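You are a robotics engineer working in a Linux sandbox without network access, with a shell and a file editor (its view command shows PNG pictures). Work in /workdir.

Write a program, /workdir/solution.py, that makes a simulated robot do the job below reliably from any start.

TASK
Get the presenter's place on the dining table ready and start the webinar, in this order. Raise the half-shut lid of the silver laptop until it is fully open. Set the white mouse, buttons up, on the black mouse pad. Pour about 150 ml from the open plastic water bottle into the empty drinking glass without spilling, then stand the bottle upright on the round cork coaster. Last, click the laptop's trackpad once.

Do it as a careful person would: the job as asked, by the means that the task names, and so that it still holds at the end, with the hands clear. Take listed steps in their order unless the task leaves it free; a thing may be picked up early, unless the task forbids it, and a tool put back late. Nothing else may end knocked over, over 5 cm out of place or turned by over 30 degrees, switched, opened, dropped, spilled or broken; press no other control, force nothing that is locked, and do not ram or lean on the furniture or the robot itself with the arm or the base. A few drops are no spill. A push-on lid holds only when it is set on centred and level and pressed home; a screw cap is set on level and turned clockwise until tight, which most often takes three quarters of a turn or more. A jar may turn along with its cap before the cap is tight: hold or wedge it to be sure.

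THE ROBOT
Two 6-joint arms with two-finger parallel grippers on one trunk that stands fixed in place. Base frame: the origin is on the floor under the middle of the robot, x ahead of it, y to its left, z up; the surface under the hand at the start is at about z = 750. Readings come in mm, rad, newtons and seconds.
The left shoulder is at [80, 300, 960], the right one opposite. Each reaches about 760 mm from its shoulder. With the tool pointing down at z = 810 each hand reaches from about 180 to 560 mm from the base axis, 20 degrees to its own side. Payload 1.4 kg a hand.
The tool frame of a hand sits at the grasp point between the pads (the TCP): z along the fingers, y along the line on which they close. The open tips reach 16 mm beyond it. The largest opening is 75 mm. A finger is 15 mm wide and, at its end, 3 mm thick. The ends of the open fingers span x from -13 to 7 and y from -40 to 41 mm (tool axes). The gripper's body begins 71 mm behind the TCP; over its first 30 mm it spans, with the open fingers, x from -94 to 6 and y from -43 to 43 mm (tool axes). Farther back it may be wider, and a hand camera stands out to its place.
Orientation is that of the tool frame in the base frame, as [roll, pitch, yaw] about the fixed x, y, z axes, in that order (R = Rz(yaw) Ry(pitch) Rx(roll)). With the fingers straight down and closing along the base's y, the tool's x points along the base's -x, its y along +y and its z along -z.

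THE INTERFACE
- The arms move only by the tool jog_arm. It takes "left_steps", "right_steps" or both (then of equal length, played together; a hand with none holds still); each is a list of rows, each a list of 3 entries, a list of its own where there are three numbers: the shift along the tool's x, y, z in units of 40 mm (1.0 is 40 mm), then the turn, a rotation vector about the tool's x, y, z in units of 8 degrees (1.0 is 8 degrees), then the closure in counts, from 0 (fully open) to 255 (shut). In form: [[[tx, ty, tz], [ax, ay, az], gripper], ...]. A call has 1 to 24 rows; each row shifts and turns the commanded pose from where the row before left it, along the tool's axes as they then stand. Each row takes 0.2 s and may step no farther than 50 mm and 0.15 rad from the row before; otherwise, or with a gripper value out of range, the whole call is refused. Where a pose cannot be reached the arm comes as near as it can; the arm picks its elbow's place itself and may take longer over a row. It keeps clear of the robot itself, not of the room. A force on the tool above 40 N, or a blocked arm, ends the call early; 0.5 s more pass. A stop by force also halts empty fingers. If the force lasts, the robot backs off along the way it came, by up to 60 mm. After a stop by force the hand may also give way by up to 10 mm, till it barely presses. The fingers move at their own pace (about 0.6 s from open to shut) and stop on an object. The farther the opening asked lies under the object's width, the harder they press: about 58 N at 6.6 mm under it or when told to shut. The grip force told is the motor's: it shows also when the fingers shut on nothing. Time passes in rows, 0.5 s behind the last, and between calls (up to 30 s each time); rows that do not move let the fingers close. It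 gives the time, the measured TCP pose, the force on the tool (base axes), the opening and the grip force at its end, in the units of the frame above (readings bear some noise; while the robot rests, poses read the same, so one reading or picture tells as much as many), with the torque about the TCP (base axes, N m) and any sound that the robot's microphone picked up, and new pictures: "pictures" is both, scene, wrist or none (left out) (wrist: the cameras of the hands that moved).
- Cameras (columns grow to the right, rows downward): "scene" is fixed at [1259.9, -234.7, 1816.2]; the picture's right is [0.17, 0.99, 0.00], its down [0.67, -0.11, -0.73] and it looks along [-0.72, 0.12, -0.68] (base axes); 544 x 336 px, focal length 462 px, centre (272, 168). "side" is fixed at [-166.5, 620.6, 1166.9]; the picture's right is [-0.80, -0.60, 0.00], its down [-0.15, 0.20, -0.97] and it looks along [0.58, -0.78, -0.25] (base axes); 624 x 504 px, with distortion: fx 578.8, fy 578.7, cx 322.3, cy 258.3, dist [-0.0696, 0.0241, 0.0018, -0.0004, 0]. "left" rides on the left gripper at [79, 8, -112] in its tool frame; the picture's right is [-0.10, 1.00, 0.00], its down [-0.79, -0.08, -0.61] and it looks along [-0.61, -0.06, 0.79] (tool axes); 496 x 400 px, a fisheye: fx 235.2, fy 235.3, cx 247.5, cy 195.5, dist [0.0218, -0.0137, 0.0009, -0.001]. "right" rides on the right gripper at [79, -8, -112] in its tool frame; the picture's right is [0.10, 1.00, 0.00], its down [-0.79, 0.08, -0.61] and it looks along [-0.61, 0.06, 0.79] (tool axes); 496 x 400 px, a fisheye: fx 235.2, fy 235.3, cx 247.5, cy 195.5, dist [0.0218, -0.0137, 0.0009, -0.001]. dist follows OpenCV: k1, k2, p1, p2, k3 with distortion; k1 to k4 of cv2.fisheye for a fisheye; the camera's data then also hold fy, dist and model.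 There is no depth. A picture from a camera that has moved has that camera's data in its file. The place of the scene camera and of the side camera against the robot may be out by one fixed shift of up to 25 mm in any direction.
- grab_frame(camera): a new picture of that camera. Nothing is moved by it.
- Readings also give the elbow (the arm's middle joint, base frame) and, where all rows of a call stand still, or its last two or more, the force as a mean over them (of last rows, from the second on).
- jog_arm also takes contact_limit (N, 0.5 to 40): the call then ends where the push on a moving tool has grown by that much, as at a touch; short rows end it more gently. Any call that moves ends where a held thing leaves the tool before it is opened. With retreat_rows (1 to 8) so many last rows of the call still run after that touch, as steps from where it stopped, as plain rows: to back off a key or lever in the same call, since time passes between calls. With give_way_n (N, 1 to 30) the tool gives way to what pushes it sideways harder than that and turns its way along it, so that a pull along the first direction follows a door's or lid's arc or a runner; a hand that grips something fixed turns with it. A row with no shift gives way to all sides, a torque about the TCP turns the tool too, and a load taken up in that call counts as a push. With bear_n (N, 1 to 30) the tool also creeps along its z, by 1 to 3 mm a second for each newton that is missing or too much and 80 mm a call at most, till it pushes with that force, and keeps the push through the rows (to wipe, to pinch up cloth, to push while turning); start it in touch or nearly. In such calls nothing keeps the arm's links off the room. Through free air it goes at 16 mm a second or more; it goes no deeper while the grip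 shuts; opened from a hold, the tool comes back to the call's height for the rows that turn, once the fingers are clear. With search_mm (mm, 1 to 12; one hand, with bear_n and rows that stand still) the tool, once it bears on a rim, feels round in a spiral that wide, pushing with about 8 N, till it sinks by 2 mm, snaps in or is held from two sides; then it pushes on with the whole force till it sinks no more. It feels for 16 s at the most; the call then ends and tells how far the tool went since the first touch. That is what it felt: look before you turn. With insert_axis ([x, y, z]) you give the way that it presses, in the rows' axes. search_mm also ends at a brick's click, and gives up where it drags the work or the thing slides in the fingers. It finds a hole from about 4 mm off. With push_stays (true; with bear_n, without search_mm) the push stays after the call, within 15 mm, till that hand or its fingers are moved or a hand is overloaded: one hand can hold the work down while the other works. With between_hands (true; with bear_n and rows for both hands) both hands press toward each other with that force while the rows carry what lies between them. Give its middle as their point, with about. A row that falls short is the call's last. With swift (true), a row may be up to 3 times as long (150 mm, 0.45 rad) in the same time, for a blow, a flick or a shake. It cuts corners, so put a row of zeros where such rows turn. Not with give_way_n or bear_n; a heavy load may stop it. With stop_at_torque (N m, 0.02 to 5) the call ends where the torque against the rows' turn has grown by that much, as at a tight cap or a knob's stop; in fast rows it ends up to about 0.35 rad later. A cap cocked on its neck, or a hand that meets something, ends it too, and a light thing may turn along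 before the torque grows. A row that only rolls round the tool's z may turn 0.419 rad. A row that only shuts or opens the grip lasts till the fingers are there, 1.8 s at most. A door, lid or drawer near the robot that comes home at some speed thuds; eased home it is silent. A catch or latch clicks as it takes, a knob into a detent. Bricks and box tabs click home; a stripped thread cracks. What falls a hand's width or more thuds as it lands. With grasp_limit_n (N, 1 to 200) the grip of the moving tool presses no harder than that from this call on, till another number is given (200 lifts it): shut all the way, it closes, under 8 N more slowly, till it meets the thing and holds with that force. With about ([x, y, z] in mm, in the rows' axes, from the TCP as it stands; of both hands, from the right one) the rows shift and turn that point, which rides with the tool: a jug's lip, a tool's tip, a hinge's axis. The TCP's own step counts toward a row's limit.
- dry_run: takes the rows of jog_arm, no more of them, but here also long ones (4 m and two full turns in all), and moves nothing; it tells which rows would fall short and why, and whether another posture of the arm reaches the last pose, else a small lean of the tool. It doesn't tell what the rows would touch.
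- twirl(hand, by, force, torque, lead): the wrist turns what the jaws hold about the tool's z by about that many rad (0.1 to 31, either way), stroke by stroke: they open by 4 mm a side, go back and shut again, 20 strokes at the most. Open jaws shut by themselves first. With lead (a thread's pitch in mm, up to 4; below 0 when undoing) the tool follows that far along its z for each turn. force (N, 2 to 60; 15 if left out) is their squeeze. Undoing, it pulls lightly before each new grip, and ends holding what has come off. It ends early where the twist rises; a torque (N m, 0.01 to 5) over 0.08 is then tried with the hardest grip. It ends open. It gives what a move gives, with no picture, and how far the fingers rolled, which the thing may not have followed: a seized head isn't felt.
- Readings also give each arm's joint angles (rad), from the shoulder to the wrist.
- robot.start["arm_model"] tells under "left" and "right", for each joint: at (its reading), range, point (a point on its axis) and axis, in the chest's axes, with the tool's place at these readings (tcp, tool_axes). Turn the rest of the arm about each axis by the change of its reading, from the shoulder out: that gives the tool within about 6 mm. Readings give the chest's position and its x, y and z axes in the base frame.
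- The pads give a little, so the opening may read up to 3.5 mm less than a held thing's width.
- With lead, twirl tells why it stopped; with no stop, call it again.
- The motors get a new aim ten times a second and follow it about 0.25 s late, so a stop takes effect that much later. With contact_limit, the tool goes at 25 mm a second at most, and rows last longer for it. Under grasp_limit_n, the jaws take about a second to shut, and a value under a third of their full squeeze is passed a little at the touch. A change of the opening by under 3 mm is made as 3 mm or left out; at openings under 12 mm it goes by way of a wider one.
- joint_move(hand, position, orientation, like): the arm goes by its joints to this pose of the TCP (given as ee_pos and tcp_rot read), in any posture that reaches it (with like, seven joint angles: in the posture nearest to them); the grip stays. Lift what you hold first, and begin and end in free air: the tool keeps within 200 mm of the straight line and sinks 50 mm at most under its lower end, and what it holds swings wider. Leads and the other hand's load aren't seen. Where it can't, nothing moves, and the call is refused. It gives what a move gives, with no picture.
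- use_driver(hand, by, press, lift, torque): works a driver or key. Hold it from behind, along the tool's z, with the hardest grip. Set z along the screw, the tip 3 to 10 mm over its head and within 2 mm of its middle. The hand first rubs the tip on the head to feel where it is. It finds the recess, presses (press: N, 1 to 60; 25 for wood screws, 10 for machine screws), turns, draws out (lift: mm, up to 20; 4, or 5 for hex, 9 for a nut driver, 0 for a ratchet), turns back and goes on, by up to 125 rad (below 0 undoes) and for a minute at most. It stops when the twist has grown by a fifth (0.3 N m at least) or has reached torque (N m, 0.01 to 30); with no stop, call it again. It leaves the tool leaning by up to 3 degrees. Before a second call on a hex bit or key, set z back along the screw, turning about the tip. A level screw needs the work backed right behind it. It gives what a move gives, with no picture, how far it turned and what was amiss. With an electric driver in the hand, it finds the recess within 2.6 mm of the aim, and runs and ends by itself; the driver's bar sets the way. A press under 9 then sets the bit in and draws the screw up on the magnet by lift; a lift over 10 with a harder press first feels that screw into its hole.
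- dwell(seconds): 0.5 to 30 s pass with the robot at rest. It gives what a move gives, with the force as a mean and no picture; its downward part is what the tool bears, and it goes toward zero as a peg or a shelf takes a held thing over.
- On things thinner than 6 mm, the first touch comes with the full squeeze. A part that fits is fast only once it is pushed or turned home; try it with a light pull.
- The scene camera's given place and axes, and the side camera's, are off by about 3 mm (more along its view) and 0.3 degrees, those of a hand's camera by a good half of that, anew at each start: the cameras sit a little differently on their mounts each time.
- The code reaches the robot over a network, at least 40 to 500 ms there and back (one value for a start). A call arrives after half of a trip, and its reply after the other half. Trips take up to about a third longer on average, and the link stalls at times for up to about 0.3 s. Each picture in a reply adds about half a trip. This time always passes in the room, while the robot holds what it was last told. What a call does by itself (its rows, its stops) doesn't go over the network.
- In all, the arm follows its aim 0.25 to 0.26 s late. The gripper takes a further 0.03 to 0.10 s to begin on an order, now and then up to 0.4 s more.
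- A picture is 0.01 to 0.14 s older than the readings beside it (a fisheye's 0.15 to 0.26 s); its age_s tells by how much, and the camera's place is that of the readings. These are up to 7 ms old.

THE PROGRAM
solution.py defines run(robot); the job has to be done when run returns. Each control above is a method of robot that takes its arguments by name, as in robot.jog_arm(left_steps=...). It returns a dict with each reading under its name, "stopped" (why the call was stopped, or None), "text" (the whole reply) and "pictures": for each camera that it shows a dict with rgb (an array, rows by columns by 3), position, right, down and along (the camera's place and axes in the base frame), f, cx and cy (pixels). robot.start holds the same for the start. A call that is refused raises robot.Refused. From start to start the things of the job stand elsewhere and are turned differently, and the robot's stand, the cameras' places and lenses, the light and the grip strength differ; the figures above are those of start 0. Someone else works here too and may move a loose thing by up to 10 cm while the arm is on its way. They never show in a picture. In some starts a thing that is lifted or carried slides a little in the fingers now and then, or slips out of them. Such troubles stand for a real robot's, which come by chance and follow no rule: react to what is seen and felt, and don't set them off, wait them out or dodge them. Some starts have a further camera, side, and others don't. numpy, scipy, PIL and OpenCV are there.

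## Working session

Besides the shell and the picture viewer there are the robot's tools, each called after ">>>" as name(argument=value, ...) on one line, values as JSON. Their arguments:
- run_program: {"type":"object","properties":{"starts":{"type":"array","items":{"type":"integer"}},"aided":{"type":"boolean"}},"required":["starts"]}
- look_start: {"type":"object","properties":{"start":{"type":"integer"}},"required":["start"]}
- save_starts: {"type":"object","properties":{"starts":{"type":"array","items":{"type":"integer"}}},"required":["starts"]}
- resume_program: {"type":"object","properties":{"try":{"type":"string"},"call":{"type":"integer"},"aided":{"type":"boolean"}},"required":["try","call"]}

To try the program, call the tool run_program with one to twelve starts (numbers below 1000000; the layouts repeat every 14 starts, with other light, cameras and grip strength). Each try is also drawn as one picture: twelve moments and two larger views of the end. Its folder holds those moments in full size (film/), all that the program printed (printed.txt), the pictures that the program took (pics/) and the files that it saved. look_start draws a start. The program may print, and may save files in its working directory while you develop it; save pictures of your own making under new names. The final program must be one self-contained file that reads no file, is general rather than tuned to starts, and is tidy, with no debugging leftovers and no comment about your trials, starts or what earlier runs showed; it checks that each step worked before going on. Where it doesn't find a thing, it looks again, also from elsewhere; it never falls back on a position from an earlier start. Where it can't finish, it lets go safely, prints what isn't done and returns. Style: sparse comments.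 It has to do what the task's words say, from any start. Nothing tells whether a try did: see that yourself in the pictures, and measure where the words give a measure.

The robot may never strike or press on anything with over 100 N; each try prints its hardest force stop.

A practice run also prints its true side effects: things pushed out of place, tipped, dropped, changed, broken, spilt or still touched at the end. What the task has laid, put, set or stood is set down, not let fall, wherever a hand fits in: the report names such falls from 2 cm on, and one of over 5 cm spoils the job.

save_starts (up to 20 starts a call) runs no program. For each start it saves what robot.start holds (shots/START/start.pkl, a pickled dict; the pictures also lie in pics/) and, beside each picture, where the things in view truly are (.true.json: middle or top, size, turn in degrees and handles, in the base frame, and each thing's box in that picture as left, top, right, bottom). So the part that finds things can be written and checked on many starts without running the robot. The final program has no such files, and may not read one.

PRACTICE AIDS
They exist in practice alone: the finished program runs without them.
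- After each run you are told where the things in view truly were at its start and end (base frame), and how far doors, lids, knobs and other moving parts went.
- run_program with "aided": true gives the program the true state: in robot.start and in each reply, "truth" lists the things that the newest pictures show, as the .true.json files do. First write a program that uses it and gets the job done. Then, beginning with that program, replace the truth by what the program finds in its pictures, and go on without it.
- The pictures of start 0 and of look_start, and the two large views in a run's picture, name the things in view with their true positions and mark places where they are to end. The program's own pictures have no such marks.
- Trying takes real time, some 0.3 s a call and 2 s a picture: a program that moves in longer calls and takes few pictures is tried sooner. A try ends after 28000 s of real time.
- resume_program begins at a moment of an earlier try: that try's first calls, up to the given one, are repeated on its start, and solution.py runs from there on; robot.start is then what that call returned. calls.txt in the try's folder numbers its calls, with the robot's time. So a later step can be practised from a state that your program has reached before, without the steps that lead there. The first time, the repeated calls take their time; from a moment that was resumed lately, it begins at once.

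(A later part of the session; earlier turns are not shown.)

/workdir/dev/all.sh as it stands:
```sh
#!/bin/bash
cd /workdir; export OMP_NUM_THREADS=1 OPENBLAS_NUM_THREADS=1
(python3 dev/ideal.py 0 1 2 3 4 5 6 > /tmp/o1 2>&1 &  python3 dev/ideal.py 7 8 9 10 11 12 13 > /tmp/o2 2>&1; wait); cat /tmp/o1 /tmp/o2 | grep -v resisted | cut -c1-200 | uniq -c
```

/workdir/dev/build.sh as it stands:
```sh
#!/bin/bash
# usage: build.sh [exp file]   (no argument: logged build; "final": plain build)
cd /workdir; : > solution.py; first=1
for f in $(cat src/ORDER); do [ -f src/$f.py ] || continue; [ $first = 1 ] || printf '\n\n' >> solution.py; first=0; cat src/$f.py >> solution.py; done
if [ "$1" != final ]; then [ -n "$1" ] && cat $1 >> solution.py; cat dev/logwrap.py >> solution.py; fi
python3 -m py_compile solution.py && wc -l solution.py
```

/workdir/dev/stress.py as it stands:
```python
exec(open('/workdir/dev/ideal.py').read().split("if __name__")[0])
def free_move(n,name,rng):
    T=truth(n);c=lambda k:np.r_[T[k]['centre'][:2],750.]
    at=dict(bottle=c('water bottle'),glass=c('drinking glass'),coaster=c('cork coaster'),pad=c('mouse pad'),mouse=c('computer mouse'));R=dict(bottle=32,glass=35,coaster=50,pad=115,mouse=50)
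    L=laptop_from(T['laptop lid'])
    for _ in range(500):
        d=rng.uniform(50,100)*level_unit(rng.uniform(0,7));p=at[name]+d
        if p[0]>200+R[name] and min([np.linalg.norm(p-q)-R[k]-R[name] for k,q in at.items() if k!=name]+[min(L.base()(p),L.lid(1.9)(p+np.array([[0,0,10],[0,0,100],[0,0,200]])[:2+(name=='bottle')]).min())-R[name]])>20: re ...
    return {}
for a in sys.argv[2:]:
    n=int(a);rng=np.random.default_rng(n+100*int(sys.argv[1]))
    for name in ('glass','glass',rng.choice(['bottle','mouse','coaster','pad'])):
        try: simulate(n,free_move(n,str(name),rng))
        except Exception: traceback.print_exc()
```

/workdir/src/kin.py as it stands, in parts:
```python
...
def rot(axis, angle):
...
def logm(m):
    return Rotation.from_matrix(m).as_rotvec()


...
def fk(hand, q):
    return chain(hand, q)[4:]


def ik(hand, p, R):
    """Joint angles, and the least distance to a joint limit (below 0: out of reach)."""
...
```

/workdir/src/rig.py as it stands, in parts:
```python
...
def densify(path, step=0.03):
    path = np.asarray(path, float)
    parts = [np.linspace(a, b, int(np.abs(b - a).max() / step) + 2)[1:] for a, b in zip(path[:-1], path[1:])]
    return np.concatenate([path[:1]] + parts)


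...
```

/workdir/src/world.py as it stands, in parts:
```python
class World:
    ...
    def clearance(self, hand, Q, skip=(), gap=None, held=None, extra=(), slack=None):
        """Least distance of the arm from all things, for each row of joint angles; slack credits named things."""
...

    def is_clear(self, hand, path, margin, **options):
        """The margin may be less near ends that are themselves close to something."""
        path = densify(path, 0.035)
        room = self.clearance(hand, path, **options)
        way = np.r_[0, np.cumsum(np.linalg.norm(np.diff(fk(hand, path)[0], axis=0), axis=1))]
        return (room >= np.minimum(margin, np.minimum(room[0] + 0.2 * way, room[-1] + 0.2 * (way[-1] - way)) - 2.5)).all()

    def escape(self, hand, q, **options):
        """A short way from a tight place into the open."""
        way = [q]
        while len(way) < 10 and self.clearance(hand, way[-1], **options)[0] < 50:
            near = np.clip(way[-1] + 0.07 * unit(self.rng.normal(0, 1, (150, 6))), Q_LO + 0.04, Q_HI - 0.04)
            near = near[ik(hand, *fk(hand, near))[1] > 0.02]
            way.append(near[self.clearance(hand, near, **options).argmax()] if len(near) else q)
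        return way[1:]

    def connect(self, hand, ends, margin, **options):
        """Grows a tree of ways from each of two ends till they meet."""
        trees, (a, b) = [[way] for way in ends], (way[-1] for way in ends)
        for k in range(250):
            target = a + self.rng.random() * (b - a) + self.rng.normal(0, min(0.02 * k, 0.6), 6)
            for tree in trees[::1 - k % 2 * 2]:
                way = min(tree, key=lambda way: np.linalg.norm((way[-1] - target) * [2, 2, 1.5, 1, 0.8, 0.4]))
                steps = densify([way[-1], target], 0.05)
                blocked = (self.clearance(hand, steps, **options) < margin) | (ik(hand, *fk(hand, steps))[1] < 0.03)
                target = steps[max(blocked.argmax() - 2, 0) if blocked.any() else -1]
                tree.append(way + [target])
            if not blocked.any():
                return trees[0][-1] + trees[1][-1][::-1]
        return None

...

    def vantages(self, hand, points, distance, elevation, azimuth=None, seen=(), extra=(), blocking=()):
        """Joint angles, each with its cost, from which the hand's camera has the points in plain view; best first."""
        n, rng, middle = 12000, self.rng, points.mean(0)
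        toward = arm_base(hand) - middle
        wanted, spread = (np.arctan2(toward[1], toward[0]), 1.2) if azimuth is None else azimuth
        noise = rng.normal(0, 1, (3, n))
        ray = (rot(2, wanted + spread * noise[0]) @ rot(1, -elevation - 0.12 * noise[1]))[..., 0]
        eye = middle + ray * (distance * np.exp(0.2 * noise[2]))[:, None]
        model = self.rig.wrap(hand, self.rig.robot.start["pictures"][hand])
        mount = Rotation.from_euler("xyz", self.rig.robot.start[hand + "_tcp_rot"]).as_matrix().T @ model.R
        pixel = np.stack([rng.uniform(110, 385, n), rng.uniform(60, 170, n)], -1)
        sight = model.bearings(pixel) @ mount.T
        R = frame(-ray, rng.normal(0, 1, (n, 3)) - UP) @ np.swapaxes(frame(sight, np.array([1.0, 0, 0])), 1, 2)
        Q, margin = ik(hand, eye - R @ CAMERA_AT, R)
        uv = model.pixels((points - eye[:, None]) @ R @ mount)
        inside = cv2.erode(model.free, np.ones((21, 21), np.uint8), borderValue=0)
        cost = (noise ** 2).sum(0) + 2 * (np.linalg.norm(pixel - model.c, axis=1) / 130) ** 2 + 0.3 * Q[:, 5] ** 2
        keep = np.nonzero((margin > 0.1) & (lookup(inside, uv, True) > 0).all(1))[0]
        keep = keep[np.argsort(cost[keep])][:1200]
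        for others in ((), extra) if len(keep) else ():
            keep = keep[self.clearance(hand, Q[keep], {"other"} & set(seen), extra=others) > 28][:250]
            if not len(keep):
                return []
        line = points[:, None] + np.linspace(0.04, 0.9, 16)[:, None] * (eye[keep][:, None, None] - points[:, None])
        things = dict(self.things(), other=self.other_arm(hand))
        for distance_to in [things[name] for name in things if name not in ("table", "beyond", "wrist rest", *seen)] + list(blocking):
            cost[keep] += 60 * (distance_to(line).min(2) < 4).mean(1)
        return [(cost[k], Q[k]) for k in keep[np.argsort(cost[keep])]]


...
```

```bash
cd /workdir; cp src/world.py dev/world_old.py; python3 - <<'E'
s=open('src/world.py').read()
a=s.index("    def is_clear");b=s.index("    def escape");c=s.index("    def connect");d=s.index("    def vantages")
s=s[:a]+'''    def blocked(self, hand, Q, ends, margin, **options):
        """Which rows of joint angles lack room; the margin is less near ends that are themselves close to something."""
        Q = np.vstack([ends, Q])
        room, (P, R) = self.clearance(hand, Q, **options), fk(hand, Q)
        eased = room[:2] - 2.5 + 0.2 * np.linalg.norm(P[:, None] - P[:2], axis=-1)
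        return ((room < np.minimum(eased.min(1), margin)) | (ik(hand, P, R)[1] < 0.005))[2:]

'''+s[b:c]+'''    def connect(self, ends, spread, blocked):
        """Grows a tree of ways from each of two ends till they meet."""
        trees, (a, b) = [[way] for way in ends], (way[-1] for way in ends)
        for k in range(250):
            target = a + self.rng.random() * (b - a) + min(k / 30, 1) * self.rng.normal(0, spread)
            for tree in trees[::1 - k % 2 * 2]:
                way = min(tree, key=lambda way: np.linalg.norm((way[-1] - target) / (spread + 0.01)))
                steps = densify([way[-1], target], 0.04)
                stop = blocked(steps)
                target = steps[max(stop.argmax() - 2, 0) if stop.any() else -1]
                tree.append(way + [target])
            if not stop.any():
                return self.shorten(densify(trees[0][-1] + trees[1][-1][::-1], 0.04), blocked)
        return None

    def shorten(self, path, blocked):
        for _ in range(60):
            i, j = np.sort(self.rng.integers(-3, len(path) + 3, 2).clip(0, len(path) - 1))
            cut = densify(path[[i, j]], 0.04)
            if j > i + 1 and not blocked(cut).any():
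                path = np.vstack([path[:i], cut, path[j + 1:]])
        return ndimage.uniform_filter1d(np.pad(path, ((1, 1), (0, 0)), "edge"), 3, 0, mode="nearest")

    def route(self, hand, goal, **options):
        ends = [self.rig.joints(hand), goal]
        if not self.blocked(hand, densify(ends), ends, 32, **options).any():
            return ends
        ways = [[q] + self.escape(hand, q, **options) for q in ends]
        spread = np.array([0.4, 0.4, 0.5, 0.6, 0.7, 1])
        for margin in (35, 20):
            path = self.connect(ways, spread, lambda Q: self.blocked(hand, Q, ends, margin, **options))
            if path is not None:
                return path
        return None

    def level_route(self, hand, start, goal, scale=200.0):
        """A way for a held thing that keeps it level and as low as can be."""
        def joints(states):
            return ik(hand, scale * states[:, :3], rot(2, states[:, 3]) @ goal[1])[0]

        ends = np.array([np.r_[p / scale, logm(R @ goal[1].T)[2]] for p, R in (start, goal)])
        for margin, lift in ((22, 0), (22, 20), (10, 0), (10, 25), (10, 60), (10, 125), (3, 25)):
            ways = [[end, end + [0, 0, lift / scale, 0]] for end in ends]
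            path = self.connect(ways, np.array([0.6, 0.6, 0, 0.6]), lambda S: self.blocked(hand, joints(S), joints(ends), margin, slack={"table": 15}))
            if path is not None:
                return np.vstack([ik(hand, *start)[0], joints(path)])
        return None

'''+s[d:]
open('src/world.py','w').write(s)
E
time dev/all.sh
```

```text
      1 0 {} l l r0 [ 90. -30.] eye[-135.  151.  153.] cost 2 sc 16 l calls 97 checks 26 t 180 cpu 5 53 52 27 22 50 33 23 28 28 25 33 53 53
      1 1 {} l r r1 [ 90. -75.] eye[-19. 215. 147.] cost 2 sc 22 l calls 99 checks 28 t 186 cpu 5 49 46 53 23 38 35 25 34 34 27 41 53 52
      1 2 {} l l l0 [240.  45.] eye[ -48. -201.  162.] cost 7 sc 20 l calls 102 checks 28 t 184 cpu 9 53 34 33 10* 48 33 20 40 40 20 33 53 52
      1 3 {} l l r0 [ 90. -45.] eye[-52. 207. 140.] cost 3 sc 19 l calls 101 checks 27 t 189 cpu 6 53 53 36 22 50 33 20 30 30 20 33 53 53
      1 4 {} l l r0 [105. -45.] eye[ 67. 197. 146.] cost 1 sc 19 l calls 100 checks 27 t 184 cpu 5 53 53 28 22 46 33 20 34 34 20 19 53 53
      1 5 {} l l r0 [105. -45.] eye[ 20. 210. 135.] cost 1 sc 19 l calls 99 checks 27 t 183 cpu 4 53 53 35 23 53 33 20 33 32 20 33 53 53
      1 6 {} l l r0 [ 90. -45.] eye[-183.  201.  162.] cost 8 sc 20 l calls 96 checks 23 t 182 cpu 5 53 52 41 22 43 33 20 36 45 20 20 53 53
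      1 7 {} l l r0 [ 90. -45.] eye[-115.  201.  154.] cost 8 sc 20 l calls 96 checks 25 t 173 cpu 5 53 53 36 22 53 33 20 35 35 20 33 53 53
      1 8 {} l l r0 [105. -45.] eye[-79. 230. 169.] cost 3 sc 20 l calls 98 checks 24 t 182 cpu 5 53 53 35 22 50 32 20 32 32 20 33 53 53
      1 9 {} l l r0 [105. -45.] eye[  1. 212. 141.] cost 2 sc 20 l calls 97 checks 25 t 178 cpu 4 53 53 42 24 47 33 20 36 36 20 33 53 53
      1 10 {} l l l0 [240.  45.] eye[-116. -176.  148.] cost 6 sc 20 l calls 96 checks 25 t 175 cpu 5 53 53 36 22 43 33 20 34 34 20 33 53 53
      1 11 {} l l r0 [ 90. -45.] eye[-61. 195. 148.] cost 7 sc 19 l calls 99 checks 26 t 181 cpu 5 53 52 35 22 50 33 20 32 32 20 33 53 53
      1 12 {} l r r0 [105. -45.] eye[ 15. 235. 143.] cost 1 sc 18 l calls 101 checks 29 t 190 cpu 4 53 53 36 28 21 33 20 36 38 20 32 53 53
      1 13 {} l l r0 [105. -45.] eye[-15. 198. 153.] cost 2 sc 19 l calls 100 checks 27 t 187 cpu 5 53 53 14 18 40 33 20 36 37 20 18 53 53
real	0m38.564s
user	1m7.233s
sys	0m4.001s
```

```bash
cd /workdir; dev/build.sh; export OMP_NUM_THREADS=1 OPENBLAS_NUM_THREADS=1; mkdir -p /tmp/st; cp -r src /tmp/st/; nohup python3 dev/stress.py 1 0 1 2 3 4 5 6 7 8 9 10 11 12 13 > /tmp/stress1.txt 2>&1 &
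```

```text
1765 solution.py
```

>>> run_program(starts=[43,44,46,48,49,51,54,55], aided=true)

```text
start 43: the program ran to its end; ended at 390 s after 315 calls; force stops 0; side effects: none; picture: runs/020_start43/film.png
truly, at the start (base frame, mm): laptop lid middle [626.0, 288.0, 847.0], turned to 44.8 degrees (shut 0.0, open 105.0); computer mouse middle [474.0, -14.0, 764.0], turned 156.0 degrees; mouse pad middle [370.0, 160.0, 762.0], turned 45.0 degrees; water bottle middle [735.0, 30.0, 856.0], turned 84.0 degrees; drinking glass middle [614.0, -158.0, 805.0], turned 171.0 degrees; cork coaster middle [758.0, -232.0, 753.0], turned 105.0 degrees; trackpad middle [596.0, 396.0, 765.0], slid to -0.0 (shut 0.0, open 1.0); right arrow key middle [489.0, 298.0, 764.0], slid to -0.0 (shut 0.0, open 2.0); right shift key middle [505.0, 282.0, 764.0], slid to -0.0 (shut 0.0, open 2.0); down arrow key middle [507.0, 303.0, 764.0], slid to -0.0 (shut 0.0, open 2.0); enter key middle [506.0, 262.0, 764.0], slid to -0.0 (shut 0.0, open 2.0); backslash key middle [504.0, 242.0, 764.0], slid to -0.0 (shut 0.0, open 2.0); up arrow key middle [526.0, 308.0, 764.0], slid to -0.0 (shut 0.0, open 2.0); delete key middle [514.0, 225.0, 764.0], slid to -0.0 (shut 0.0, open 2.0); right bracket key middle [523.0, 247.0, 764.0], slid to -0.0 (shut 0.0, open 2.0); quote key middle [531.0, 270.0, 764.0], slid to -0.0 (shut 0.0, open 2.0)
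truly, at the end (base frame, mm): laptop lid middle [657.0, 176.0, 869.0], turned to 107.2 degrees (shut 0.0, open 105.0); computer mouse middle [376.0, 146.0, 768.0], turned 135.0 degrees; mouse pad middle [370.0, 160.0, 762.0], turned 45.0 degrees; water bottle middle [751.0, -236.0, 862.0], turned 78.0 degrees; drinking glass middle [603.0, -166.0, 805.0], turned 156.0 degrees; cork coaster middle [758.0, -232.0, 753.0], turned 105.0 degrees; trackpad middle [597.0, 395.0, 766.0], slid to -0.0 (shut 0.0, open 1.0); right mouse button middle [347.0, 139.0, 771.0], slid to -0.0 (shut 0.0, open 1.0); left mouse button middle [369.0, 117.0, 771.0], slid to -0.0 (shut 0.0, open 1.0); right arrow key middle [490.0, 296.0, 765.0], slid to -0.0 (shut 0.0, open 2.0); down arrow key middle [508.0, 301.0, 765.0], slid to -0.0 (shut 0.0, open 2.0); right shift key middle [506.0, 281.0, 765.0], slid to -0.0 (shut 0.0, open 2.0); enter key middle [507.0, 261.0, 765.0], slid to -0.0 (shut 0.0, open 2.0); backslash key middle [505.0, 241.0, 765.0], slid to -0.0 (shut 0.0, open 2.0); up arrow key middle [527.0, 307.0, 765.0], slid to -0.0 (shut 0.0, open 2.0); delete key middle [515.0, 224.0, 765.0], slid to -0.0 (shut 0.0, open 2.0)
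truly, parts that move: laptop lid turns from 0 (shut) to 105 (open) degrees: 44.8 at the start, 44.8 to 107.2 on the way, 107.2 at the end; trackpad slides from 0 (shut) to 1 (open) mm: -0 at the start, -0 to 1 on the way, -0 at the end; right arrow key slides from 0 (shut) to 2 (open) mm: -0 at the start, -0 to -0 on the way, -0 at the end; right shift key slides from 0 (shut) to 2 (open) mm: -0 at the start, -0 to -0 on the way, -0 at the end; down arrow key slides from 0 (shut) to 2 (open) mm: -0 at the start, -0 to -0 on the way, -0 at the end; enter key slides from 0 (shut) to 2 (open) mm: -0 at the start, -0 to -0 on the way, -0 at the end; backslash key slides from 0 (shut) to 2 (open) mm: -0 at the start, -0 to -0 on the way, -0 at the end; up arrow key slides from 0 (shut) to 2 (open) mm: -0 at the start, -0 to -0 on the way, -0 at the end
Trying anew to pour the water: stopped in row 7 (right hand): the arm was blocked; the commanded pose is now the measured one
Trying anew to pour the water: the glass has moved
Trying anew to pour the water: the glass is out of sight
Trying anew to pour the water: the glass has moved
All done, with about 145 ml in the glass.

start 44: the program ran to its end; ended at 446 s after 395 calls; force stops 0; side effects: none; picture: runs/020_start44/film.png
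truly, at the start (base frame, mm): laptop lid middle [546.0, 161.0, 847.0], turned to 44.8 degrees (shut 0.0, open 105.0); computer mouse middle [240.0, 8.0, 764.0], turned 126.0 degrees; mouse pad middle [274.0, 252.0, 762.0], turned 0.0 degrees; water bottle middle [451.0, -99.0, 856.0], turned 70.0 degrees; drinking glass middle [242.0, -152.0, 805.0], turned -115.0 degrees; cork coaster middle [348.0, -339.0, 753.0], turned 43.0 degrees; trackpad middle [601.0, 259.0, 765.0], slid to -0.0 (shut 0.0, open 1.0); lid middle [500.0, -350.0, 756.0], turned 0.0 degrees; backslash key middle [428.0, 215.0, 764.0], slid to -0.0 (shut 0.0, open 2.0); right arrow key middle [456.0, 265.0, 764.0], slid to -0.0 (shut 0.0, open 2.0); enter key middle [443.0, 228.0, 764.0], slid to -0.0 (shut 0.0, open 2.0); right shift key middle [457.0, 242.0, 764.0], slid to -0.0 (shut 0.0, open 2.0); down arrow key middle [473.0, 255.0, 764.0], slid to -0.0 (shut 0.0, open 2.0); quote key middle [466.0, 215.0, 764.0], slid to -0.0 (shut 0.0, open 2.0); up arrow key middle [489.0, 246.0, 764.0], slid to -0.0 (shut 0.0, open 2.0); slash key middle [484.0, 227.0, 764.0], slid to -0.0 (shut 0.0, open 2.0)
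truly, at the end (base frame, mm): laptop lid middle [490.0, 60.0, 869.0], turned to 107.1 degrees (shut 0.0, open 105.0); computer mouse middle [273.0, 236.0, 768.0], turned 105.0 degrees; mouse pad middle [274.0, 252.0, 762.0], turned 0.0 degrees; water bottle middle [350.0, -339.0, 862.0], turned 9.0 degrees; drinking glass middle [292.0, -215.0, 805.0], turned -106.0 degrees; cork coaster middle [348.0, -339.0, 753.0], turned 43.0 degrees; trackpad middle [602.0, 256.0, 766.0], slid to -0.0 (shut 0.0, open 1.0); right mouse button middle [244.0, 244.0, 771.0], slid to -0.0 (shut 0.0, open 1.0); left mouse button middle [252.0, 214.0, 771.0], slid to -0.0 (shut 0.0, open 1.0); backslash key middle [428.0, 213.0, 765.0], slid to -0.0 (shut 0.0, open 2.0); power key middle [411.0, 181.0, 765.0], slid to -0.0 (shut 0.0, open 2.0); right arrow key middle [457.0, 263.0, 765.0], slid to -0.0 (shut 0.0, open 2.0); delete key middle [423.0, 194.0, 765.0], slid to -0.0 (shut 0.0, open 2.0); enter key middle [444.0, 226.0, 765.0], slid to -0.0 (shut 0.0, open 2.0); right shift key middle [458.0, 240.0, 765.0], slid to -0.0 (shut 0.0, open 2.0); right bracket key middle [445.0, 203.0, 765.0], slid to -0.0 (shut 0.0, open 2.0)
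truly, parts that move: laptop lid turns from 0 (shut) to 105 (open) degrees: 44.8 at the start, 44.8 to 107.1 on the way, 107.1 at the end; trackpad slides from 0 (shut) to 1 (open) mm: -0 at the start, -0 to 1 on the way, -0 at the end; backslash key slides from 0 (shut) to 2 (open) mm: -0 at the start, -0 to -0 on the way, -0 at the end; right arrow key slides from 0 (shut) to 2 (open) mm: -0 at the start, -0 to -0 on the way, -0 at the end; enter key slides from 0 (shut) to 2 (open) mm: -0 at the start, -0 to -0 on the way, -0 at the end; right shift key slides from 0 (shut) to 2 (open) mm: -0 at the start, -0 to -0 on the way, -0 at the end; down arrow key slides from 0 (shut) to 2 (open) mm: -0 at the start, -0 to -0 on the way, -0 at the end; quote key slides from 0 (shut) to 2 (open) mm: -0 at the start, -0 to -0 on the way, -0 at the end
Trying anew to pour the water: the glass has moved
Trying anew to pour the water: the glass is out of sight
Trying anew to pour the water: the glass has moved
All done, with about 148 ml in the glass.

start 46: the program ran to its end; ended at 562 s after 373 calls; force stops 0; side effects: none; picture: runs/020_start46/film.png
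truly, at the start (base frame, mm): laptop lid middle [646.0, 111.0, 847.0], turned to 44.8 degrees (shut 0.0, open 105.0); computer mouse middle [326.0, -26.0, 764.0], turned -59.0 degrees; mouse pad middle [374.0, 202.0, 762.0], turned 0.0 degrees; water bottle middle [532.0, -190.0, 856.0], turned 126.0 degrees; drinking glass middle [340.0, -179.0, 805.0], turned 161.0 degrees; cork coaster middle [349.0, -312.0, 753.0], turned 30.0 degrees; trackpad middle [701.0, 209.0, 765.0], slid to -0.0 (shut 0.0, open 1.0); right arrow key middle [556.0, 215.0, 764.0], slid to -0.0 (shut 0.0, open 2.0); delete key middle [523.0, 145.0, 764.0], slid to -0.0 (shut 0.0, open 2.0); lid middle [600.0, -400.0, 756.0], turned 0.0 degrees; right mouse button middle [356.0, -26.0, 767.0], slid to -0.0 (shut 0.0, open 1.0); mouse wheel middle [348.0, -13.0, 768.0], turned to 0.0 degrees (shut 0.0, open 360.0); left mouse button middle [340.0, 1.0, 767.0], slid to -0.0 (shut 0.0, open 1.0); laptop middle [667.0, 149.0, 758.0], turned 151.0 degrees; slide clicker middle [600.0, -550.0, 759.0], turned 0.0 degrees; clicker back button middle [606.0, -550.0, 768.0], slid to -0.0 (shut 0.0, open 2.0)
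truly, at the end (base frame, mm): laptop lid middle [589.0, 11.0, 869.0], turned to 107.1 degrees (shut 0.0, open 105.0); computer mouse middle [369.0, 186.0, 768.0], turned 104.0 degrees; mouse pad middle [374.0, 202.0, 762.0], turned 0.0 degrees; water bottle middle [353.0, -318.0, 862.0], turned 96.0 degrees; drinking glass middle [340.0, -179.0, 805.0], turned 161.0 degrees; cork coaster middle [350.0, -311.0, 753.0], turned 30.0 degrees; trackpad middle [701.0, 207.0, 766.0], slid to -0.0 (shut 0.0, open 1.0); right mouse button middle [341.0, 195.0, 771.0], slid to -0.0 (shut 0.0, open 1.0); left mouse button middle [348.0, 164.0, 771.0], slid to -0.0 (shut 0.0, open 1.0); right arrow key middle [556.0, 214.0, 765.0], slid to -0.0 (shut 0.0, open 2.0); backslash key middle [527.0, 164.0, 765.0], slid to -0.0 (shut 0.0, open 2.0); enter key middle [543.0, 177.0, 765.0], slid to -0.0 (shut 0.0, open 2.0); power key middle [510.0, 132.0, 765.0], slid to -0.0 (shut 0.0, open 2.0); delete key middle [522.0, 145.0, 765.0], slid to -0.0 (shut 0.0, open 2.0); right shift key middle [557.0, 191.0, 765.0], slid to -0.0 (shut 0.0, open 2.0); down arrow key middle [573.0, 204.0, 765.0], slid to -0.0 (shut 0.0, open 2.0)
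truly, parts that move: laptop lid turns from 0 (shut) to 105 (open) degrees: 44.8 at the start, 44.8 to 107.1 on the way, 107.1 at the end; trackpad slides from 0 (shut) to 1 (open) mm: -0 at the start, -0 to -0 on the way, -0 at the end; right arrow key slides from 0 (shut) to 2 (open) mm: -0 at the start, -0 to -0 on the way, -0 at the end; delete key slides from 0 (shut) to 2 (open) mm: -0 at the start, -0 to -0 on the way, -0 at the end; right mouse button slides from 0 (shut) to 1 (open) mm: -0 at the start, -0 to -0 on the way, -0 at the end; mouse wheel turns from 0 (shut) to 360 (open) degrees: 0 at the start, 0 to 0 on the way, 0 at the end; left mouse button slides from 0 (shut) to 1 (open) mm: -0 at the start, -0 to -0 on the way, -0 at the end; clicker back button slides from 0 (shut) to 2 (open) mm: -0 at the start, -0 to -0 on the way, -0 at the end
~~~^^
  File "solution.py", line 1726, in g
    try: r=f(self,*a,**k)
           ~^^^^^^^^^^^^^
  File "solution.py", line 1669, in click
    entry = self.reach(hand, "laptop", lambda: press_poses(hand, spot, axes, [90, 60, 35]), 0, 1)
  File "solution.py", line 1726, in g
    try: r=f(self,*a,**k)
           ~^^^^^^^^^^^^^
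  File "solution.py", line 1434, in reach
    self.rig.settle(hand, P[-1], R[-1], tries=3)
    ~~~~~~~~~~~~~~~^^^^^^^^^^^^^^^^^^^^^^^^^^^^^
  File "solution.py", line 614, in settle
    if self.jog(hand, [fk(hand, np.clip(q, Q_LO, Q_HI))], 1):
       ~~~~~~~~^^^^^^^^^^^^^^^^^^^^^^^^^^^^^^^^^^^^^^^^^^^^^
  File "solution.py", line 552, in jog
    self.read = self.robot.jog_arm(**{hand + "_steps": rows}, **options)
                ~~~~~~~~~~~~~~~~~~^^^^^^^^^^^^^^^^^^^^^^^^^^^^^^^^^^^^^^
  File "solution.py", line 1706, in call
    r=f(**k); self.log.append((name,k,r))
           ~~~~~~~~~~~~^^
Refused: row 1 steps farther than a row can; nothing moved

Stopped: row 1 steps farther than a row can; nothing moved
      ~~~~~~~~~~^^^^^^^^^^^^^^^^^^^^^^^^^^^
  File "solution.py", line 1320, in visit
    self.follow(hand, path, watchful=watchful)
    ~~~~~~~~~~~^^^^^^^^^^^^^^^^^^^^^^^^^^^^^^^
  File "solution.py", line 1311, in follow
    self.glide(hand, path[first:], speed, **options)
    ~~~~~~~~~~^^^^^^^^^^^^^^^^^^^^^^^^^^^^^^^^^^^^^^
  File "solution.py", line 1295, in glide
    stopped = self.rig.glide(hand, path, speed, **options)
  File "solution.py", line 602, in glide
    if self.jog(hand, zip(*fk(hand, np.clip(Q, Q_LO, Q_HI))), rest if k == calls - 1 else 0, **options):
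       ~~~~~~~~^^^^^^^^^^^^^^^^^^^^^^^^^^^^^^^^^^^^^^^^^^^^^^^^^^^^^^^^^^^^^^^^^^^^^^^^^^^^^^^^^^^^^^^^
  File "solution.py", line 552, in jog
    self.read = self.robot.jog_arm(**{hand + "_steps": rows}, **options)
                ~~~~~~~~~~~~~~~~~~^^^^^^^^^^^^^^^^^^^^^^^^^^^^^^^^^^^^^^
  File "solution.py", line 1706, in call
    r=f(**k); self.log.append((name,k,r))
           ~~~~~~~~~~~~^^
Refused: row 1 steps farther than a row can; nothing moved

Stopped: row 1 steps farther than a row can; nothing moved
Not done: click the trackpad

start 48: the program ran to its end; ended at 335 s after 269 calls; force stops 0; side effects: none; picture: runs/020_start48/film.png
truly, at the start (base frame, mm): laptop lid middle [596.0, 61.0, 847.0], turned to 44.8 degrees (shut 0.0, open 105.0); computer mouse middle [275.0, -92.0, 764.0], turned 54.0 degrees; mouse pad middle [324.0, 152.0, 762.0], turned 0.0 degrees; water bottle middle [556.0, -306.0, 856.0], turned 162.0 degrees; drinking glass middle [425.0, -151.0, 805.0], turned -88.0 degrees; cork coaster middle [310.0, -366.0, 753.0], turned -179.0 degrees; trackpad middle [651.0, 159.0, 765.0], slid to -0.0 (shut 0.0, open 1.0); right arrow key middle [506.0, 165.0, 764.0], slid to -0.0 (shut 0.0, open 2.0); down arrow key middle [523.0, 155.0, 764.0], slid to -0.0 (shut 0.0, open 2.0); right shift key middle [507.0, 142.0, 764.0], slid to -0.0 (shut 0.0, open 2.0); enter key middle [493.0, 128.0, 764.0], slid to -0.0 (shut 0.0, open 2.0); backslash key middle [478.0, 115.0, 764.0], slid to -0.0 (shut 0.0, open 2.0); up arrow key middle [539.0, 146.0, 764.0], slid to -0.0 (shut 0.0, open 2.0); lid middle [550.0, -450.0, 756.0], turned 0.0 degrees; right bracket key middle [495.0, 105.0, 764.0], slid to -0.0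 (shut 0.0, open 2.0); delete key middle [473.0, 95.0, 764.0], slid to -0.0 (shut 0.0, open 2.0)
truly, at the end (base frame, mm): laptop lid middle [538.0, -41.0, 869.0], turned to 107.8 degrees (shut 0.0, open 105.0); computer mouse middle [315.0, 134.0, 768.0], turned 45.0 degrees; mouse pad middle [324.0, 152.0, 762.0], turned 0.0 degrees; water bottle middle [315.0, -365.0, 862.0], turned 97.0 degrees; drinking glass middle [425.0, -151.0, 805.0], turned -88.0 degrees; cork coaster middle [310.0, -366.0, 753.0], turned -179.0 degrees; trackpad middle [651.0, 157.0, 766.0], slid to -0.0 (shut 0.0, open 1.0); right mouse button middle [308.0, 163.0, 771.0], slid to -0.0 (shut 0.0, open 1.0); mouse wheel middle [297.0, 152.0, 772.0], turned to 0.0 degrees (shut 0.0, open 360.0); left mouse button middle [285.0, 141.0, 771.0], slid to -0.0 (shut 0.0, open 1.0); right arrow key middle [506.0, 163.0, 765.0], slid to -0.0 (shut 0.0, open 2.0); backslash key middle [477.0, 113.0, 765.0], slid to -0.0 (shut 0.0, open 2.0); enter key middle [493.0, 127.0, 765.0], slid to -0.0 (shut 0.0, open 2.0); right shift key middle [507.0, 141.0, 765.0], slid to -0.0 (shut 0.0, open 2.0); delete key middle [472.0, 94.0, 765.0], slid to -0.0 (shut 0.0, open 2.0); power key middle [460.0, 82.0, 765.0], slid to -0.0 (shut 0.0, open 2.0)
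truly, parts that move: laptop lid turns from 0 (shut) to 105 (open) degrees: 44.8 at the start, 44.8 to 107.8 on the way, 107.8 at the end; trackpad slides from 0 (shut) to 1 (open) mm: -0 at the start, -0 to 1 on the way, -0 at the end; right arrow key slides from 0 (shut) to 2 (open) mm: -0 at the start, -0 to -0 on the way, -0 at the end; down arrow key slides from 0 (shut) to 2 (open) mm: -0 at the start, -0 to -0 on the way, -0 at the end; right shift key slides from 0 (shut) to 2 (open) mm: -0 at the start, -0 to -0 on the way, -0 at the end; enter key slides from 0 (shut) to 2 (open) mm: -0 at the start, -0 to -0 on the way, -0 at the end; backslash key slides from 0 (shut) to 2 (open) mm: -0 at the start, -0 to -0 on the way, -0 at the end; up arrow key slides from 0 (shut) to 2 (open) mm: -0 at the start, -0 to -0 on the way, -0 at the end
All done, with about 144 ml in the glass.

start 49: the program ran to its end; ended at 379 s after 285 calls; force stops 0; side effects: none; picture: runs/020_start49/film.png
truly, at the start (base frame, mm): laptop lid middle [646.0, 161.0, 847.0], turned to 44.8 degrees (shut 0.0, open 105.0); computer mouse middle [383.0, 31.0, 764.0], turned 98.0 degrees; mouse pad middle [374.0, 252.0, 762.0], turned 0.0 degrees; water bottle middle [586.0, -198.0, 856.0], turned -85.0 degrees; drinking glass middle [465.0, -70.0, 805.0], turned 8.0 degrees; cork coaster middle [379.0, -219.0, 753.0], turned 177.0 degrees; trackpad middle [701.0, 259.0, 765.0], slid to -0.0 (shut 0.0, open 1.0); backslash key middle [528.0, 215.0, 764.0], slid to -0.0 (shut 0.0, open 2.0); enter key middle [543.0, 228.0, 764.0], slid to -0.0 (shut 0.0, open 2.0); right arrow key middle [556.0, 265.0, 764.0], slid to -0.0 (shut 0.0, open 2.0);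 right shift key middle [557.0, 242.0, 764.0], slid to -0.0 (shut 0.0, open 2.0); down arrow key middle [573.0, 255.0, 764.0], slid to -0.0 (shut 0.0, open 2.0); quote key middle [566.0, 215.0, 764.0], slid to -0.0 (shut 0.0, open 2.0); up arrow key middle [589.0, 246.0, 764.0], slid to -0.0 (shut 0.0, open 2.0); slash key middle [584.0, 227.0, 764.0], slid to -0.0 (shut 0.0, open 2.0); lid middle [600.0, -350.0, 756.0], turned 0.0 degrees
truly, at the end (base frame, mm): laptop lid middle [589.0, 61.0, 869.0], turned to 106.7 degrees (shut 0.0, open 105.0); computer mouse middle [367.0, 235.0, 768.0], turned 91.0 degrees; mouse pad middle [374.0, 252.0, 762.0], turned 0.0 degrees; water bottle middle [385.0, -224.0, 862.0], turned -43.0 degrees; drinking glass middle [465.0, -70.0, 805.0], turned 8.0 degrees; cork coaster middle [379.0, -219.0, 753.0], turned 177.0 degrees; trackpad middle [701.0, 257.0, 766.0], slid to -0.0 (shut 0.0, open 1.0); right mouse button middle [341.0, 250.0, 771.0], slid to -0.0 (shut 0.0, open 1.0); left mouse button middle [342.0, 219.0, 771.0], slid to -0.0 (shut 0.0, open 1.0); power key middle [510.0, 182.0, 765.0], slid to -0.0 (shut 0.0, open 2.0); delete key middle [522.0, 195.0, 765.0], slid to -0.0 (shut 0.0, open 2.0); enter key middle [543.0, 227.0, 765.0], slid to -0.0 (shut 0.0, open 2.0); right arrow key middle [556.0, 264.0, 765.0], slid to -0.0 (shut 0.0, open 2.0); louder key middle [527.0, 172.0, 765.0], slid to -0.0 (shut 0.0, open 2.0); right shift key middle [557.0, 241.0, 765.0], slid to -0.0 (shut 0.0, open 2.0); equals key middle [543.0, 183.0, 765.0], slid to -0.0 (shut 0.0, open 2.0)
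truly, parts that move: laptop lid turns from 0 (shut) to 105 (open) degrees: 44.8 at the start, 44.8 to 106.7 on the way, 106.7 at the end; trackpad slides from 0 (shut) to 1 (open) mm: -0 at the start, -0 to 1 on the way, -0 at the end; backslash key slides from 0 (shut) to 2 (open) mm: -0 at the start, -0 to -0 on the way, -0 at the end; enter key slides from 0 (shut) to 2 (open) mm: -0 at the start, -0 to -0 on the way, -0 at the end; right arrow key slides from 0 (shut) to 2 (open) mm: -0 at the start, -0 to -0 on the way, -0 at the end; right shift key slides from 0 (shut) to 2 (open) mm: -0 at the start, -0 to -0 on the way, -0 at the end; down arrow key slides from 0 (shut) to 2 (open) mm: -0 at the start, -0 to -0 on the way, -0 at the end; quote key slides from 0 (shut) to 2 (open) mm: -0 at the start, -0 to -0 on the way, -0 at the end
All done, with about 147 ml in the glass.

start 51: the program ran to its end; ended at 359 s after 298 calls; force stops 0; side effects: none; picture: runs/020_start51/film.png
truly, at the start (base frame, mm): laptop lid middle [696.0, 111.0, 847.0], turned to 44.8 degrees (shut 0.0, open 105.0); computer mouse middle [427.0, -6.0, 764.0], turned -104.0 degrees; mouse pad middle [424.0, 202.0, 762.0], turned 0.0 degrees; water bottle middle [599.0, -141.0, 856.0], turned -99.0 degrees; drinking glass middle [402.0, -96.0, 805.0], turned 88.0 degrees; cork coaster middle [550.0, -287.0, 753.0], turned 76.0 degrees; trackpad middle [751.0, 209.0, 765.0], slid to -0.0 (shut 0.0, open 1.0); right arrow key middle [606.0, 215.0, 764.0], slid to -0.0 (shut 0.0, open 2.0); backslash key middle [578.0, 165.0, 764.0], slid to -0.0 (shut 0.0, open 2.0); enter key middle [593.0, 178.0, 764.0], slid to -0.0 (shut 0.0, open 2.0);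 delete key middle [573.0, 145.0, 764.0], slid to -0.0 (shut 0.0, open 2.0); power key middle [560.0, 133.0, 764.0], slid to -0.0 (shut 0.0, open 2.0); right shift key middle [607.0, 192.0, 764.0], slid to -0.0 (shut 0.0, open 2.0); down arrow key middle [623.0, 205.0, 764.0], slid to -0.0 (shut 0.0, open 2.0); right bracket key middle [595.0, 155.0, 764.0], slid to -0.0 (shut 0.0, open 2.0); louder key middle [578.0, 123.0, 764.0], slid to -0.0 (shut 0.0, open 2.0)
truly, at the end (base frame, mm): laptop lid middle [639.0, 12.0, 870.0], turned to 106.6 degrees (shut 0.0, open 105.0); computer mouse middle [416.0, 184.0, 768.0], turned -89.0 degrees; mouse pad middle [424.0, 202.0, 762.0], turned 0.0 degrees; water bottle middle [549.0, -288.0, 862.0], turned -134.0 degrees; drinking glass middle [402.0, -96.0, 805.0], turned 88.0 degrees; cork coaster middle [550.0, -287.0, 753.0], turned 76.0 degrees; trackpad middle [751.0, 207.0, 766.0], slid to -0.0 (shut 0.0, open 1.0); left mouse button middle [442.0, 200.0, 771.0], slid to -0.0 (shut 0.0, open 1.0); right mouse button middle [442.0, 169.0, 771.0], slid to -0.0 (shut 0.0, open 1.0)
truly, parts that move: laptop lid turns from 0 (shut) to 105 (open) degrees: 44.8 at the start, 44.8 to 106.6 on the way, 106.6 at the end; trackpad slides from 0 (shut) to 1 (open) mm: -0 at the start, -0 to 1 on the way, -0 at the end; right arrow key slides from 0 (shut) to 2 (open) mm: -0 at the start, -0 to -0 on the way, -0 at the end; backslash key slides from 0 (shut) to 2 (open) mm: -0 at the start, -0 to -0 on the way, -0 at the end; enter key slides from 0 (shut) to 2 (open) mm: -0 at the start, -0 to -0 on the way, -0 at the end; delete key slides from 0 (shut) to 2 (open) mm: -0 at the start, -0 to -0 on the way, -0 at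 the end; power key slides from 0 (shut) to 2 (open) mm: -0 at the start, -0 to -0 on the way, -0 at the end; right shift key slides from 0 (shut) to 2 (open) mm: -0 at the start, -0 to -0 on the way, -0 at the end
All done, with about 145 ml in the glass.

start 54: the program ran to its end; ended at 380 s after 299 calls; force stops 0; side effects: none; picture: runs/020_start54/film.png
truly, at the start (base frame, mm): laptop lid middle [646.0, 111.0, 847.0], turned to 44.8 degrees (shut 0.0, open 105.0); computer mouse middle [351.0, -46.0, 764.0], turned -114.0 degrees; mouse pad middle [374.0, 202.0, 762.0], turned 0.0 degrees; water bottle middle [543.0, -122.0, 856.0], turned 72.0 degrees; drinking glass middle [319.0, -156.0, 805.0], turned -31.0 degrees; cork coaster middle [561.0, -316.0, 753.0], turned 85.0 degrees; trackpad middle [701.0, 209.0, 765.0], slid to -0.0 (shut 0.0, open 1.0); right arrow key middle [556.0, 215.0, 764.0], slid to -0.0 (shut 0.0, open 2.0); right shift key middle [557.0, 192.0, 764.0], slid to -0.0 (shut 0.0, open 2.0); down arrow key middle [573.0, 205.0, 764.0], slid to -0.0 (shut 0.0, open 2.0); up arrow key middle [589.0, 196.0, 764.0], slid to -0.0 (shut 0.0, open 2.0); right mouse button middle [368.0, -71.0, 767.0], slid to -0.0 (shut 0.0, open 1.0); lid middle [600.0, -400.0, 756.0], turned 0.0 degrees; left arrow key middle [606.0, 187.0, 764.0], slid to -0.0 (shut 0.0, open 2.0); left mouse button middle [381.0, -42.0, 767.0], slid to -0.0 (shut 0.0, open 1.0); laptop middle [667.0, 149.0, 758.0], turned 151.0 degrees
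truly, at the end (base frame, mm): laptop lid middle [589.0, 10.0, 869.0], turned to 107.1 degrees (shut 0.0, open 105.0); computer mouse middle [368.0, 183.0, 768.0], turned -89.0 degrees; mouse pad middle [374.0, 202.0, 762.0], turned 0.0 degrees; water bottle middle [562.0, -316.0, 862.0], turned 29.0 degrees; drinking glass middle [319.0, -156.0, 805.0], turned -31.0 degrees; cork coaster middle [561.0, -316.0, 753.0], turned 85.0 degrees; trackpad middle [701.0, 207.0, 766.0], slid to -0.0 (shut 0.0, open 1.0); left mouse button middle [393.0, 199.0, 771.0], slid to -0.0 (shut 0.0, open 1.0); right mouse button middle [394.0, 167.0, 771.0], slid to -0.0 (shut 0.0, open 1.0); backslash key middle [527.0, 163.0, 765.0], slid to -0.0 (shut 0.0, open 2.0); right arrow key middle [556.0, 214.0, 765.0], slid to -0.0 (shut 0.0, open 2.0); delete key middle [522.0, 144.0, 765.0], slid to -0.0 (shut 0.0, open 2.0); enter key middle [543.0, 177.0, 765.0], slid to -0.0 (shut 0.0, open 2.0); right shift key middle [557.0, 191.0, 765.0], slid to -0.0 (shut 0.0, open 2.0); right bracket key middle [544.0, 154.0, 765.0], slid to -0.0 (shut 0.0, open 2.0); louder key middle [527.0, 122.0, 765.0], slid to -0.0 (shut 0.0, open 2.0)
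truly, parts that move: laptop lid turns from 0 (shut) to 105 (open) degrees: 44.8 at the start, 44.8 to 107.1 on the way, 107.1 at the end; trackpad slides from 0 (shut) to 1 (open) mm: -0 at the start, -0 to -0 on the way, -0 at the end; right arrow key slides from 0 (shut) to 2 (open) mm: -0 at the start, -0 to -0 on the way, -0 at the end; right shift key slides from 0 (shut) to 2 (open) mm: -0 at the start, -0 to -0 on the way, -0 at the end; down arrow key slides from 0 (shut) to 2 (open) mm: -0 at the start, -0 to -0 on the way, -0 at the end; up arrow key slides from 0 (shut) to 2 (open) mm: -0 at the start, -0 to -0 on the way, -0 at the end; right mouse button slides from 0 (shut) to 1 (open) mm: -0 at the start, -0 to -0 on the way, -0 at the end; left arrow key slides from 0 (shut) to 2 (open) mm: -0 at the start, -0 to -0 on the way, -0 at the end
All done, with about 144 ml in the glass.

start 55: the program ran to its end; ended at 358 s after 282 calls; force stops 0; side effects: none; picture: runs/020_start55/film.png
truly, at the start (base frame, mm): laptop lid middle [646.0, 161.0, 847.0], turned to 44.8 degrees (shut 0.0, open 105.0); computer mouse middle [347.0, 22.0, 764.0], turned -86.0 degrees; mouse pad middle [374.0, 252.0, 762.0], turned 0.0 degrees; water bottle middle [556.0, -56.0, 856.0], turned -10.0 degrees; drinking glass middle [355.0, -73.0, 805.0], turned 137.0 degrees; cork coaster middle [334.0, -254.0, 753.0], turned -7.0 degrees; trackpad middle [701.0, 259.0, 765.0], slid to -0.0 (shut 0.0, open 1.0); backslash key middle [528.0, 215.0, 764.0], slid to -0.0 (shut 0.0, open 2.0); right arrow key middle [556.0, 265.0, 764.0], slid to -0.0 (shut 0.0, open 2.0); enter key middle [543.0, 228.0, 764.0], slid to -0.0 (shut 0.0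, open 2.0); right shift key middle [557.0, 242.0, 764.0], slid to -0.0 (shut 0.0, open 2.0); right bracket key middle [545.0, 205.0, 764.0], slid to -0.0 (shut 0.0, open 2.0); down arrow key middle [573.0, 255.0, 764.0], slid to -0.0 (shut 0.0, open 2.0); quote key middle [566.0, 215.0, 764.0], slid to -0.0 (shut 0.0, open 2.0); up arrow key middle [589.0, 246.0, 764.0], slid to -0.0 (shut 0.0, open 2.0); slash key middle [584.0, 227.0, 764.0], slid to -0.0 (shut 0.0, open 2.0)
truly, at the end (base frame, mm): laptop lid middle [588.0, 60.0, 869.0], turned to 107.6 degrees (shut 0.0, open 105.0); computer mouse middle [371.0, 233.0, 768.0], turned -89.0 degrees; mouse pad middle [374.0, 252.0, 762.0], turned 0.0 degrees; water bottle middle [336.0, -258.0, 862.0], turned 12.0 degrees; drinking glass middle [355.0, -73.0, 805.0], turned 137.0 degrees; cork coaster middle [334.0, -254.0, 753.0], turned -7.0 degrees; trackpad middle [701.0, 257.0, 766.0], slid to -0.0 (shut 0.0, open 1.0); left mouse button middle [396.0, 249.0, 771.0], slid to -0.0 (shut 0.0, open 1.0); right mouse button middle [397.0, 217.0, 771.0], slid to -0.0 (shut 0.0, open 1.0); delete key middle [522.0, 194.0, 765.0], slid to -0.0 (shut 0.0, open 2.0); enter key middle [543.0, 227.0, 765.0], slid to -0.0 (shut 0.0, open 2.0); right arrow key middle [556.0, 263.0, 765.0], slid to -0.0 (shut 0.0, open 2.0); right bracket key middle [544.0, 204.0, 765.0], slid to -0.0 (shut 0.0, open 2.0); right shift key middle [557.0, 241.0, 765.0], slid to -0.0 (shut 0.0, open 2.0); equals key middle [543.0, 182.0, 765.0], slid to -0.0 (shut 0.0, open 2.0); down arrow key middle [572.0, 254.0, 765.0], slid to -0.0 (shut 0.0, open 2.0)
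truly, parts that move: laptop lid turns from 0 (shut) to 105 (open) degrees: 44.8 at the start, 44.8 to 107.6 on the way, 107.6 at the end; trackpad slides from 0 (shut) to 1 (open) mm: -0 at the start, -0 to 1 on the way, -0 at the end; backslash key slides from 0 (shut) to 2 (open) mm: -0 at the start, -0 to -0 on the way, -0 at the end; right arrow key slides from 0 (shut) to 2 (open) mm: -0 at the start, -0 to -0 on the way, -0 at the end; enter key slides from 0 (shut) to 2 (open) mm: -0 at the start, -0 to -0 on the way, -0 at the end; right shift key slides from 0 (shut) to 2 (open) mm: -0 at the start, -0 to -0 on the way, -0 at the end; right bracket key slides from 0 (shut) to 2 (open) mm: -0 at the start, -0 to -0 on the way, -0 at the end; down arrow key slides from 0 (shut) to 2 (open) mm: -0 at the start, -0 to -0 on the way, -0 at the end
All done, with about 145 ml in the glass.
```

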